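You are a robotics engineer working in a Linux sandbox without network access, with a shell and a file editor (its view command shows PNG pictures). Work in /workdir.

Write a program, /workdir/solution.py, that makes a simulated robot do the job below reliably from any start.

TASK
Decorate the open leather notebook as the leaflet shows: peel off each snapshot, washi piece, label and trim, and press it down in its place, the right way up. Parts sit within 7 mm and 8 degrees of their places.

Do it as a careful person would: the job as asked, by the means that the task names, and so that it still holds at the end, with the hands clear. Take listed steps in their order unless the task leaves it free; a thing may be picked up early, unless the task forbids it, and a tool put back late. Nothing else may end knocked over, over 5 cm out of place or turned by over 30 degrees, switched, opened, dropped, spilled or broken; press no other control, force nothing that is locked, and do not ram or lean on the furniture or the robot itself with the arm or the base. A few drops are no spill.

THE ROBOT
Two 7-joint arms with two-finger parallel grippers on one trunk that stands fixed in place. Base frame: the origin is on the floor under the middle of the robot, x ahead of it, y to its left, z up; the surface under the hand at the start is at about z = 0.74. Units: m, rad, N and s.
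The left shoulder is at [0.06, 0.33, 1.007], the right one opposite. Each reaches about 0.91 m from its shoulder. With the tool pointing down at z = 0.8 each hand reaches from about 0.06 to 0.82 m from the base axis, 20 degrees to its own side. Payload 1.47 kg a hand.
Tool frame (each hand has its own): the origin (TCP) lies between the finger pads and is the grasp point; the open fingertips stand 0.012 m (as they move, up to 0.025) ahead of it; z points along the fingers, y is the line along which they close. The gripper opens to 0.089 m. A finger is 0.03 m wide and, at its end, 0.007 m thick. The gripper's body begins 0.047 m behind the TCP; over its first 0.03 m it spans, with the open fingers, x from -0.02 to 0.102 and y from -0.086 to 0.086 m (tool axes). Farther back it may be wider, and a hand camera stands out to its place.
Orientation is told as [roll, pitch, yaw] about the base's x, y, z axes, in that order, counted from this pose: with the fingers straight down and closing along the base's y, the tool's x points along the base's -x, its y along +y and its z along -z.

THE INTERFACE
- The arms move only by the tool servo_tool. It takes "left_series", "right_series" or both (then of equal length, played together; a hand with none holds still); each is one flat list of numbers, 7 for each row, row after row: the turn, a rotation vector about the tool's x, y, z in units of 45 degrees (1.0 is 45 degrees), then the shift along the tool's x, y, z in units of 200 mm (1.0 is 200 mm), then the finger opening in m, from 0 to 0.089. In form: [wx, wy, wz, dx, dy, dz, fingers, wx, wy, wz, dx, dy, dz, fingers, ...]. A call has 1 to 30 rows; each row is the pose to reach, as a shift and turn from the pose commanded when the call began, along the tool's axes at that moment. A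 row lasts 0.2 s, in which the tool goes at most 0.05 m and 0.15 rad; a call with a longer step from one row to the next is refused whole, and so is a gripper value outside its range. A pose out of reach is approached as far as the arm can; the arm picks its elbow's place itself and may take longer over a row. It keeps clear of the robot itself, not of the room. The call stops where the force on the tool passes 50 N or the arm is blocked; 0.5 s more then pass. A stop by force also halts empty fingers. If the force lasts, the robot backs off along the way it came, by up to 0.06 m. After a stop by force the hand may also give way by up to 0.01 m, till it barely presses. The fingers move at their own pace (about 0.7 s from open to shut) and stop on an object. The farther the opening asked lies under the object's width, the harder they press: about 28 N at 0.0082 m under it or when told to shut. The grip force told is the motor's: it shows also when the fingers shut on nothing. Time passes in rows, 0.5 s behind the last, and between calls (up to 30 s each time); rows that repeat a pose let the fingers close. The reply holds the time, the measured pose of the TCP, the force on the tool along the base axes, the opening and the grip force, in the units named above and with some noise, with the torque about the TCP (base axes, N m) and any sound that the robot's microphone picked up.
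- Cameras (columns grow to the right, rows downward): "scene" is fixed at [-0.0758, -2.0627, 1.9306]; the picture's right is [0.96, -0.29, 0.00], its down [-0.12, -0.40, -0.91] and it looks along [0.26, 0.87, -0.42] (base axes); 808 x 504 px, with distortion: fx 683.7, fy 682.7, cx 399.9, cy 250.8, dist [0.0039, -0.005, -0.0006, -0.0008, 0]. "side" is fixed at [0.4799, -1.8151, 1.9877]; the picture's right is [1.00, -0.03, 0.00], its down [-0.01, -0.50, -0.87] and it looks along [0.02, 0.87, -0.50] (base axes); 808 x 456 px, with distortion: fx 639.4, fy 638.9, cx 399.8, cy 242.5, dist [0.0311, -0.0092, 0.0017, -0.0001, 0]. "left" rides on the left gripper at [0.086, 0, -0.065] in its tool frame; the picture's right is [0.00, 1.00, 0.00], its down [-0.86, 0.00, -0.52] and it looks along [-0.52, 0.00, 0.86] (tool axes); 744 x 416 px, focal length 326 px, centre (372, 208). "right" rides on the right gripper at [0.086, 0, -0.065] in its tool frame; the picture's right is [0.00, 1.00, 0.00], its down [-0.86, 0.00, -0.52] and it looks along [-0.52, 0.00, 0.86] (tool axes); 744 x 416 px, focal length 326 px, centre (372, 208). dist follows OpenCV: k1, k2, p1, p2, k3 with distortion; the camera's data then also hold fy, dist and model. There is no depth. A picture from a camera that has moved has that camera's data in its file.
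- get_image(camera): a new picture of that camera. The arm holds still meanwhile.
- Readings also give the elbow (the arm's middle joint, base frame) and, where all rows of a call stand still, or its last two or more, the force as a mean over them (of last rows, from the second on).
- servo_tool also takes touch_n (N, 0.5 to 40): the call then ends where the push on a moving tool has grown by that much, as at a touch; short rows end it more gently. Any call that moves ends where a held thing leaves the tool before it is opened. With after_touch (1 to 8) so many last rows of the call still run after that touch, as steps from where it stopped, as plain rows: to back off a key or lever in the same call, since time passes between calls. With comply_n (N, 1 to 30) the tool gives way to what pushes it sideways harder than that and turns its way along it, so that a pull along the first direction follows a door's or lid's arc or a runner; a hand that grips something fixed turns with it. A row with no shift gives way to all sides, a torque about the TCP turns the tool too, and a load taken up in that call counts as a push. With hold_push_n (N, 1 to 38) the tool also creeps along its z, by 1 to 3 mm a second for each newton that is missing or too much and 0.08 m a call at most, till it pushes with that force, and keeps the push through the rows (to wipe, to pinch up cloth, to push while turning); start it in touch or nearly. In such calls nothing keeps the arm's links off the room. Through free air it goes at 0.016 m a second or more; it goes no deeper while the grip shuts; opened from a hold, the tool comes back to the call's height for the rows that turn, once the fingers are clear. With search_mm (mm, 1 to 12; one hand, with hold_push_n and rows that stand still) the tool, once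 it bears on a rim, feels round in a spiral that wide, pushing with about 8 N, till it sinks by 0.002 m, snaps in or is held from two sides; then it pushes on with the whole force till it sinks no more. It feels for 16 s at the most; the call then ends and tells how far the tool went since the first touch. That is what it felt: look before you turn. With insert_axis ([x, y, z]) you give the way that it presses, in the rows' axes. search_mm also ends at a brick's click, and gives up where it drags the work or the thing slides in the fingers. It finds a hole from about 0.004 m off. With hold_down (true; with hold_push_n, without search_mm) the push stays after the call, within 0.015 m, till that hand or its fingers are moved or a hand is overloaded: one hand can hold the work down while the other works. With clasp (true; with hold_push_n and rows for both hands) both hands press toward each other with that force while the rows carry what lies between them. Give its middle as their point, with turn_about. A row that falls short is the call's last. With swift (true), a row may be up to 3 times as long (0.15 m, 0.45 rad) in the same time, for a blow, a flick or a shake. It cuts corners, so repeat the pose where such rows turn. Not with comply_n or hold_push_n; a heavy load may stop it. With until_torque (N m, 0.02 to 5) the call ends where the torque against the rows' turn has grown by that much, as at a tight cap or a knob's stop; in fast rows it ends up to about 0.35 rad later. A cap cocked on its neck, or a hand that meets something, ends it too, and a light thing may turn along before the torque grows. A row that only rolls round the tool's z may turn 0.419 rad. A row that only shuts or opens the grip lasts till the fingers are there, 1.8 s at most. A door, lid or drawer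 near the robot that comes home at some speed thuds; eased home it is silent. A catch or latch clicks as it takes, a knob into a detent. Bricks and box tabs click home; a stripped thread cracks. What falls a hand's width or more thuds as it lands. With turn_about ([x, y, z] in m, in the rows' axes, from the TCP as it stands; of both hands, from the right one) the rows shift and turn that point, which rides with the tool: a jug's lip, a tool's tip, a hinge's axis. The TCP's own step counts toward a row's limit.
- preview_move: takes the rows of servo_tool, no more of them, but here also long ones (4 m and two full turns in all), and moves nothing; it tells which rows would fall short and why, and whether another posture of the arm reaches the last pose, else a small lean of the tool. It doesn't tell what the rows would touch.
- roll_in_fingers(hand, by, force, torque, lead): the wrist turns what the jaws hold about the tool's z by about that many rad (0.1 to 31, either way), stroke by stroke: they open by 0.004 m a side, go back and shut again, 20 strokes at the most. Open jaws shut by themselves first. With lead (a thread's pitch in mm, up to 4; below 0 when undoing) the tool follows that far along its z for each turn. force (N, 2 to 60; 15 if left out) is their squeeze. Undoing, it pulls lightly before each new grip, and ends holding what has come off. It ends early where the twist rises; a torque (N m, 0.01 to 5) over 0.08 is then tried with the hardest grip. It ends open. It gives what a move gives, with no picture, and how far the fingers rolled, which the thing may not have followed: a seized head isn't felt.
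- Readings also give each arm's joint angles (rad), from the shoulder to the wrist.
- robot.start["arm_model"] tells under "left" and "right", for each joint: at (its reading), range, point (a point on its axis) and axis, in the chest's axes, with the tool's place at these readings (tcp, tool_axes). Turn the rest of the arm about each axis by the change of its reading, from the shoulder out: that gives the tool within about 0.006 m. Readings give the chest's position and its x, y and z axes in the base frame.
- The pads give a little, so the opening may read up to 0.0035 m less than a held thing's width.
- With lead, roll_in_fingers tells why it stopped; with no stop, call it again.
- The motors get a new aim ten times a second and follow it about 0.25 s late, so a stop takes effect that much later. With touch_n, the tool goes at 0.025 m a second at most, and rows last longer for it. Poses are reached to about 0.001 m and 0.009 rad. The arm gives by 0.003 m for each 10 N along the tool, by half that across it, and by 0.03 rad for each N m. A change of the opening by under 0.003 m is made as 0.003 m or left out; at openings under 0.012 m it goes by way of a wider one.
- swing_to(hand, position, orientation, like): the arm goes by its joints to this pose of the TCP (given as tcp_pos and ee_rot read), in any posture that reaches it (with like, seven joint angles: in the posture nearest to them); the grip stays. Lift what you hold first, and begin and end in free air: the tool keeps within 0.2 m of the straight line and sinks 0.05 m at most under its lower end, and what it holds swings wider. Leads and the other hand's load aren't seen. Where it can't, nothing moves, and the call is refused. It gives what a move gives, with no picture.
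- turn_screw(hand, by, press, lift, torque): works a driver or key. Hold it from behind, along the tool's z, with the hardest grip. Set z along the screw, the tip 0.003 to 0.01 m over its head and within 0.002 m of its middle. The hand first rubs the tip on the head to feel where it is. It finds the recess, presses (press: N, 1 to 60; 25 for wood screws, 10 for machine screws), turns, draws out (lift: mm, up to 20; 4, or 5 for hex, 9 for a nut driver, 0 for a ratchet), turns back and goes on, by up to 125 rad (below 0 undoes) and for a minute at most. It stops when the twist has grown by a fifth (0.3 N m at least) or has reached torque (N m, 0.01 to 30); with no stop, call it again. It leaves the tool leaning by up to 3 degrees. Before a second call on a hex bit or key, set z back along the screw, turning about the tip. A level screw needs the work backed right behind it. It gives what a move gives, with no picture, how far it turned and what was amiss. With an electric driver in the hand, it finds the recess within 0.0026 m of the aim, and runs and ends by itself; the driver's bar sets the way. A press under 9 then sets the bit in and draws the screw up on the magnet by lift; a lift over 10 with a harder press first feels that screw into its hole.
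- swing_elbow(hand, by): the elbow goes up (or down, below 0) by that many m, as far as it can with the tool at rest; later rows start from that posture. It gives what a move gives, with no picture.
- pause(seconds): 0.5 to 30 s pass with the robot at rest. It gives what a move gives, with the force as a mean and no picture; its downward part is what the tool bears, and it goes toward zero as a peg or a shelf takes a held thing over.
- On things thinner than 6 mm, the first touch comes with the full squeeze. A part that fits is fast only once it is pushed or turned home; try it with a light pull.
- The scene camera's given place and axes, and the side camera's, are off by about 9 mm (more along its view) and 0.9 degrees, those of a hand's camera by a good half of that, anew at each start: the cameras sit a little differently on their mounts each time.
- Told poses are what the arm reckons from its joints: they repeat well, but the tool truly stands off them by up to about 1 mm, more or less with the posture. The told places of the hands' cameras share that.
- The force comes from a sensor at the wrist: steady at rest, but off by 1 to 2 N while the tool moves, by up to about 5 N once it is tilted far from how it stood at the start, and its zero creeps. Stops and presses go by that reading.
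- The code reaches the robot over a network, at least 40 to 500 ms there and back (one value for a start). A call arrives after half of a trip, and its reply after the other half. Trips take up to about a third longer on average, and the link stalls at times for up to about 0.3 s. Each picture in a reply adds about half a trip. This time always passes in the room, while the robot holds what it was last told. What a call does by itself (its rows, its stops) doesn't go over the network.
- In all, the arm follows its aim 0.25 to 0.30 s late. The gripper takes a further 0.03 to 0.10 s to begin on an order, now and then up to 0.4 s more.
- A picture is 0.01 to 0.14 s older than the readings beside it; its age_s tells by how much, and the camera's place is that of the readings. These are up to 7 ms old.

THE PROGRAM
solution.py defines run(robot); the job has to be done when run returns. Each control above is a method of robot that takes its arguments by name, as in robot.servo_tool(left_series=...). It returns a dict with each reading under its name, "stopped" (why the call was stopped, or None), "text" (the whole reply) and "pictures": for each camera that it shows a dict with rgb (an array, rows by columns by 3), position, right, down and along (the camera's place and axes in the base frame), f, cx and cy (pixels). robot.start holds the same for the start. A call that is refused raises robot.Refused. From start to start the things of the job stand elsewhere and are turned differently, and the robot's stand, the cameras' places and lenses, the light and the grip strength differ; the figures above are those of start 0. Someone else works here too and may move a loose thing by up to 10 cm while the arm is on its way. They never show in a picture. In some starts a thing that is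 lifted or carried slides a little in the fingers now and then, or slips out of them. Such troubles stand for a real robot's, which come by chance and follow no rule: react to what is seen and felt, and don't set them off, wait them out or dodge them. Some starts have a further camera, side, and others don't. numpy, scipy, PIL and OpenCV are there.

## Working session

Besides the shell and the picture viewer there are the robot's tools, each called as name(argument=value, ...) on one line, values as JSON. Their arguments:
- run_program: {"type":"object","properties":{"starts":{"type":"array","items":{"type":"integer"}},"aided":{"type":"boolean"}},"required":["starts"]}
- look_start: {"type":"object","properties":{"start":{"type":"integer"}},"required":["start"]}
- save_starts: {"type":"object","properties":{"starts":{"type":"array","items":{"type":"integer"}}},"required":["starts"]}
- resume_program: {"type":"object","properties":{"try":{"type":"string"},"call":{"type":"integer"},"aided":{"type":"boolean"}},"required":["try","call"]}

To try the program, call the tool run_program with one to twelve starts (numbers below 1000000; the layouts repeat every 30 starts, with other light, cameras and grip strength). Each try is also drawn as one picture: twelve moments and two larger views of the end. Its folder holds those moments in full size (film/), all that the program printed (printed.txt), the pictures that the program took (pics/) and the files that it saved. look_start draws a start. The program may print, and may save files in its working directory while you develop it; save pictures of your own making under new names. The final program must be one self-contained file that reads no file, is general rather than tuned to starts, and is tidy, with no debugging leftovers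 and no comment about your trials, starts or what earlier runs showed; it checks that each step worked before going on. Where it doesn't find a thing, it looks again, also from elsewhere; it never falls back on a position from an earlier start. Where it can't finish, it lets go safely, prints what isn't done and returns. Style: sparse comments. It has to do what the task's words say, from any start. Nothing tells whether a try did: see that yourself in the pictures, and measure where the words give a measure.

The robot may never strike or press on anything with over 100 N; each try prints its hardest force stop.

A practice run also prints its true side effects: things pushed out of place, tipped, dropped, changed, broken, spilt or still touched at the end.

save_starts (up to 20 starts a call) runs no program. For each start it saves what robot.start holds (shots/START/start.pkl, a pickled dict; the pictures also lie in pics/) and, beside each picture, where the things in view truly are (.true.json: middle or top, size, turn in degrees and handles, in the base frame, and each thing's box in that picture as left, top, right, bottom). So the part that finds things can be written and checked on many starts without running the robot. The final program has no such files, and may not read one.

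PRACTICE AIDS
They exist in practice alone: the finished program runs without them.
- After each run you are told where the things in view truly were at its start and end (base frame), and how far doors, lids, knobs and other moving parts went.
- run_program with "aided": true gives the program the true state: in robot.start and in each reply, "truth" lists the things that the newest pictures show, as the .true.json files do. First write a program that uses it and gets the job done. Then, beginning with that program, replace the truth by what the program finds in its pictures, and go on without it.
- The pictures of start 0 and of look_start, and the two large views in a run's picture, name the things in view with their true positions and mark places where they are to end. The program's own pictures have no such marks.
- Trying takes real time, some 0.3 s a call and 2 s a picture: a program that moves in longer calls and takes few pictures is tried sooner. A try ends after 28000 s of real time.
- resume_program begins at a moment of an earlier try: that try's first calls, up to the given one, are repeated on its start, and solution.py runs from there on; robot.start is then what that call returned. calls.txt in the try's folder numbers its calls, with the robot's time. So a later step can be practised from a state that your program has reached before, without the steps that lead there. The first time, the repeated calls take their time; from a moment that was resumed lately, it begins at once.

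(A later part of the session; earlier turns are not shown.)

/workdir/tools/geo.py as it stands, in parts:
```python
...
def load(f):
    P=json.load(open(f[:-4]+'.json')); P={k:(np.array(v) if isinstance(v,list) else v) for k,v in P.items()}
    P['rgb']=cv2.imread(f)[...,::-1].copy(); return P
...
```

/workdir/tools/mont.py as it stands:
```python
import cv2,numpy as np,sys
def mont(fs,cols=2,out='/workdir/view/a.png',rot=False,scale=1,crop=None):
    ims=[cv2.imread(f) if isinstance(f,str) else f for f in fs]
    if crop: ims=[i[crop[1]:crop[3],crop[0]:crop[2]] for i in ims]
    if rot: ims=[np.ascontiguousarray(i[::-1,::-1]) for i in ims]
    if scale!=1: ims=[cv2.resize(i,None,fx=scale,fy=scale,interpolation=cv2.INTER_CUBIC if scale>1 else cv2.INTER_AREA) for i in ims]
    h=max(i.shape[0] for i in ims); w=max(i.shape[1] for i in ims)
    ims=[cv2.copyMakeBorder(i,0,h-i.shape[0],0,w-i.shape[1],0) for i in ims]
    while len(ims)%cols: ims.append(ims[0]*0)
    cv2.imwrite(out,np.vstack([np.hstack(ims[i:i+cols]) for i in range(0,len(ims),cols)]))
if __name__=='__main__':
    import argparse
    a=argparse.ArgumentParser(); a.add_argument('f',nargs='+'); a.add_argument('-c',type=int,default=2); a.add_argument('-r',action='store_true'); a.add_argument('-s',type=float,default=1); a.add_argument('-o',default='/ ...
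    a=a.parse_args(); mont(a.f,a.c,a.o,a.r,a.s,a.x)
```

```bash
cd /workdir; python3 - <<'E'
import glob,re,sys,pickle
sys.path.insert(0,'tools')
from mont import mont
out=[]
for run in('053_start4','053_start18'):
    fs=sorted(f for f in glob.glob(f'runs/{run}/pics/*.png') if '000_' not in f)
    L=[];part=None
    for l in open(f'runs/{run}/printed.txt'):
        if re.match(r'^[a-z]+ [a-z]+ (left|right)',l): part=l.split()[0]+' '+l.split()[1]
        m=re.match(r'^  (\w+) t ',l)
        if m: L.append((part,m[1],l.strip()))
    print(len(fs),len(L)); out+=[(f,*l) for f,l in zip(fs,L)]
pickle.dump(out,open('tools/r53.pkl','wb'))
for o in out:
    if o[1] in('pink label','red washi','sunset snapshot') and o[2] in('laid','slid','opened','pinned','wide','free'): print(o[1],o[3])
sel=[o[0] for o in out if o[1] in('pink label','red washi','sunset snapshot') and o[2] in('slid','opened','pinned') and 'start4' in o[0]]
mont(sel,cols=3,crop=(130,60,620,416))
E
```

```text
14 14
86 86
sunset snapshot laid t 41.1 F [1.9 0.2 2. ] 0.0004 ([0.514, 0.043, 0.762], -90.0, 0, [0.753, 0.771])
sunset snapshot slid t 43.0 F [ 0.3 -1.5  8.1] 0.0004 ([0.508, 0.043, 0.763], -90.0, 0, [0.753, 0.772])
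sunset snapshot opened t 44.6 F [-1.   0.1 -0.1] 0.012 ([0.508, 0.043, 0.76], -90.0, 0, [0.753, 0.768])
sunset snapshot pinned t 46.4 F [ 0.2 -1.7  7.7] 0.0124 ([0.508, 0.043, 0.762], -90.0, 0, [0.753, 0.77])
sunset snapshot wide t 48.0 F [ 0.5 -1.3  5.2] 0.0244 ([0.508, 0.043, 0.753], -90.0, 0, [0.753, 0.754])
sunset snapshot free t 50.7 F [ 0.5  0.1 -0.4] 0.06 ([0.508, 0.043, 0.753], -90.0, 0, [0.753, 0.754])
sunset snapshot laid t 51.0 F [ 0.5 -0.4  4.5] 0.0004 ([0.665, -0.056, 0.762], -90.0, 0, [0.753, 0.771])
sunset snapshot slid t 53.2 F [-0.2 -0.9  8.3] 0.0004 ([0.668, -0.056, 0.763], -90.0, 0, [0.753, 0.772])
sunset snapshot opened t 55.1 F [0.8 0.2 2.5] 0.0124 ([0.662, -0.056, 0.76], -90.0, 0, [0.753, 0.767])
sunset snapshot pinned t 57.3 F [-1.9 -2.  11.9] 0.0132 ([0.662, -0.056, 0.76], -90.0, 0, [0.753, 0.768])
sunset snapshot wide t 59.3 F [ 1.2 -0.8  8.2] 0.0252 ([0.659, -0.056, 0.753], -90.0, 0, [0.753, 0.754])
sunset snapshot free t 62.7 F [0.  0.2 0.3] 0.0595 ([0.659, -0.056, 0.753], -90.0, 0, [0.753, 0.754])
red washi laid t 179.4 F [-1.6 -0.1  2.1] 0.0004 ([0.519, -0.07, 0.765], -90.0, 0, [0.753, 0.778])
red washi slid t 181.6 F [0.  0.2 9.5] 0.0004 ([0.519, -0.075, 0.766], -90.0, 0, [0.753, 0.78])
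red washi opened t 183.4 F [ 0.2 -0.2  0.3] 0.012 ([0.519, -0.069, 0.765], -90.0, 1, [0.753, 0.778])
red washi pinned t 185.7 F [-2.9 -0.9  8.1] 0.0124 ([0.519, -0.07, 0.766], -90.0, 0, [0.753, 0.779])
red washi wide t 187.7 F [-0.9 -0.5  5.7] 0.0329 ([0.519, -0.061, 0.753], -90.0, 0, [0.753, 0.753])
red washi free t 190.9 F [-0.3 -0.1 -0.3] 0.0595 ([0.519, -0.061, 0.753], -90.0, 0, [0.753, 0.753])
pink label laid t 315.4 F [-1.  -4.1  4.8] 0.0004 ([0.497, -0.078, 0.761], -90.0, 6, [0.753, 0.769])
pink label slid t 317.6 F [ 2.6 -2.2  3.1] 0.0004 ([0.497, -0.079, 0.762], -90.0, 1, [0.753, 0.77])
pink label opened t 319.5 F [1.1 0.1 3.2] 0.0127 ([0.497, -0.074, 0.755], -90.0, 0, [0.753, 0.758])
pink label pinned t 321.7 F [-2.8 -3.4 15.3] 0.0124 ([0.497, -0.074, 0.753], -90.0, 0, [0.753, 0.753])
pink label wide t 323.7 F [-2.1 -2.7 13.8] 0.0232 ([0.497, -0.074, 0.753], -90.0, 0, [0.753, 0.753])
pink label free t 327.1 F [ 0.2 -0.1 -0.1] 0.0595 ([0.497, -0.074, 0.753], -90.0, 0, [0.753, 0.753])
```

View /workdir/view/a.png

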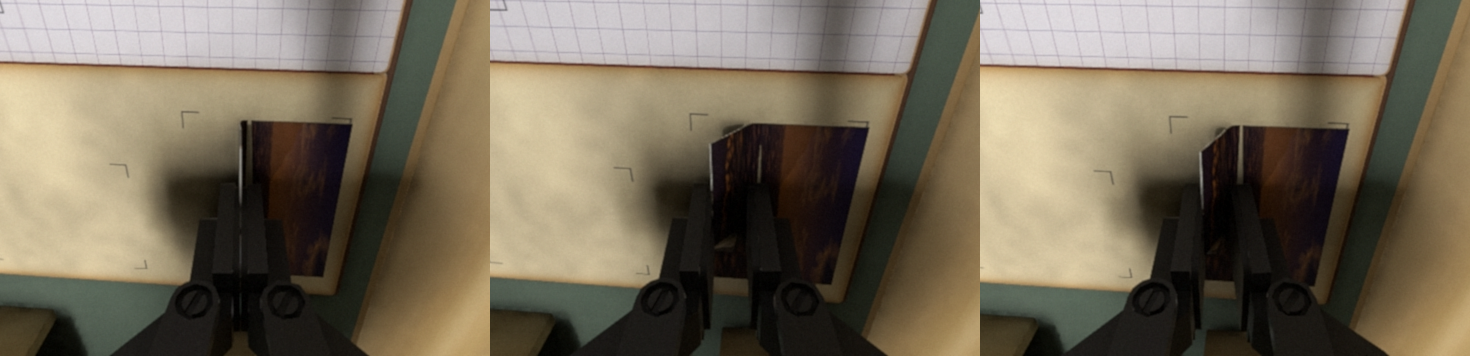

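```bash
cd /workdir; grep -h "^True 0" runs/054_*/printed.txt | cut -c1-60; grep -h -E "wax|gold|purple|mint|  (down|shut|open|free|high) t" runs/052_start4/printed.txt | tail -32 | cut -c1-150; sed -n '/seal/,$p' runs/052_start4/printed.txt | grep -E "F \[[0-9 .]*\]$"; python3 - <<'E'
import pickle,sys
sys.path.insert(0,'/workdir/tools')
from mont import mont
R=pickle.load(open('/workdir/tools/r52.pkl','rb'))
mont([r[0] for r in R if r[1] in('gold star','purple heart') and r[2] in('above','shut','high','free')],2)
E
```

```text
True 0.7527413601349979 [0.  0.  0.5] 39.6 stopped in row 11
True 0.753541360134998 [ 0.1 -0.1  0.5] 64.7 stopped in row 
True 0.7530413601349979 [0.  0.1 0.4] 26.9 stopped in row 12
True 0.752541360134998 [0.2 0.1 0.4] 51.4 stopped in row 12 
True 0.7527413601349979 [ 0.  -0.2  0.3] 30.6 stopped in row
True 0.7534413601349979 [0.1 0.2 0.3] 58.4 stopped in row 11
True 0.7527413601349979 [0.1 0.1 0.3] 40.7 stopped in row 10
True 0.7532413601349979 [ 0.  -0.1  0. ] 65.2 stopped in row
  shut t 277.9 F [-1.  -1.9  1.2] 0.0004 ([0.352, -0.065, 0.797], 0.0, 0, [0.787, 0.807])
  free t 301.0 F [ 0.  -0.6 -0.4] 0.0604 ([0.368, 0.032, 0.753], -88.0, 0, [0.753, 0.753])
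  shut t 332.1 F [ 0.2 -0.8 -0.7] 0.0004 ([0.356, 0.266, 0.8], 0.0, 1, [0.787, 0.812])
  free t 355.8 F [ 0.5 -0.5 -0.7] 0.06 ([0.468, 0.037, 0.753], -89.0, 0, [0.753, 0.753])
  shut t 384.6 F [-0.1 -0.3  0.4] 0.0004 ([0.359, 0.315, 0.8], 0.0, 1, [0.787, 0.813])
  free t 409.2 F [-0.2  0.1 -0.4] 0.06 ([0.442, 0.158, 0.753], -89.0, 0, [0.753, 0.753])
  shut t 429.9 F [-1.  -0.7  0.5] 0.0004 ([0.486, 0.482, 0.824], 0.0, 0, [0.819, 0.828])
  free t 452.9 F [-0.1  0.   0.2] 0.06 ([0.356, 0.174, 0.753], -89.0, 0, [0.753, 0.753])
  shut t 480.0 F [ 0.5 -1.5 -1.3] 0.0004 ([0.486, -0.282, 0.823], 0.0, 3, [0.819, 0.828])
  free t 502.9 F [ 0.7 -0.5 -0.9] 0.0604 ([0.352, 0.026, 0.753], -89.0, 0, [0.753, 0.753])
wax seal left (180, 0, 90, 90)
  down t 526.5 F [ 0.3 -0.2  0.3] 0.0392 ([0.337, 0.391, 0.79], -90.0, 0, [0.787, 0.792])
  shut t 529.1 F [0.  0.2 0.2] 0.0252 ([0.337, 0.393, 0.793], -90.0, 0, [0.79, 0.795])
  high t 533.6 F [0.  0.2 0.1] 0.0252 ([0.355, 0.134, 0.854], -89.0, 0, [0.851, 0.856])
  open t 538.7 F [-0.1  0.4  0.3] 0.0328 ([0.354, 0.134, 0.756], -89.0, 0, [0.753, 0.758])
  free t 540.3 F [ 0.2 -0.2  0. ] 0.0328 ([0.354, 0.134, 0.756], -89.0, 0, [0.753, 0.758])
  RESULT wax seal [-1.1  4.8  0. ] 0.0 book [0.442 0.105] 1.0 [0.405, 0.101, 0.779] -90.0
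gold star left (180, 0, 90, 90)
  down t 552.0 F [0.  0.6 0.1] 0.0413 ([0.338, 0.461, 0.79], -90.0, 0, [0.787, 0.792])
  shut t 554.5 F [ 0.1 -0.1  0.4] 0.0268 ([0.339, 0.463, 0.793], -90.0, 0, [0.791, 0.796])
  high t 559.8 F [ 0.2  0.  -0.1] 0.0268 ([0.399, 0.088, 0.854], -88.0, 0, [0.852, 0.857])
  open t 564.5 F [0.1 0.3 1. ] 0.0356 ([0.398, 0.088, 0.756], -88.0, 0, [0.753, 0.758])
  free t 566.1 F [0.  0.4 0.2] 0.0356 ([0.398, 0.088, 0.756], -88.0, 0, [0.753, 0.758])
  RESULT gold star [0.1 3.4 0. ] 1.0 book [0.442 0.105] 1.0 [0.405, 0.101, 0.779] -90.0
purple heart left (180, 0, 90, 90)
  down t 578.1 F [0.2 0.6 0.9] 0.04 ([0.336, -0.19, 0.79], -90.0, 0, [0.787, 0.792])
  shut t 580.6 F [ 0.1  0.1 -0.1] 0.0256 ([0.336, -0.187, 0.791], -89.0, 0, [0.789, 0.794])
  high t 585.4 F [0.1 0.1 0.1] 0.0256 ([0.438, 0.088, 0.854], -88.0, 0, [0.852, 0.857])
  open t 589.5 F [0.1 0.2 0.2] 0.0344 ([0.439, 0.088, 0.755], -88.0, 0, [0.753, 0.758])
  free t 591.1 F [0.  0.5 0.5] 0.0344 ([0.439, 0.088, 0.755], -88.0, 0, [0.753, 0.758])
  RESULT purple heart [1.1 2.6 0. ] 1.0 book [0.442 0.105] 1.0 [0.405, 0.101, 0.779] -90.0
mint button left (180, 0, 90, 90)
  F [25.]
  F [22.]
  F [21.]
```

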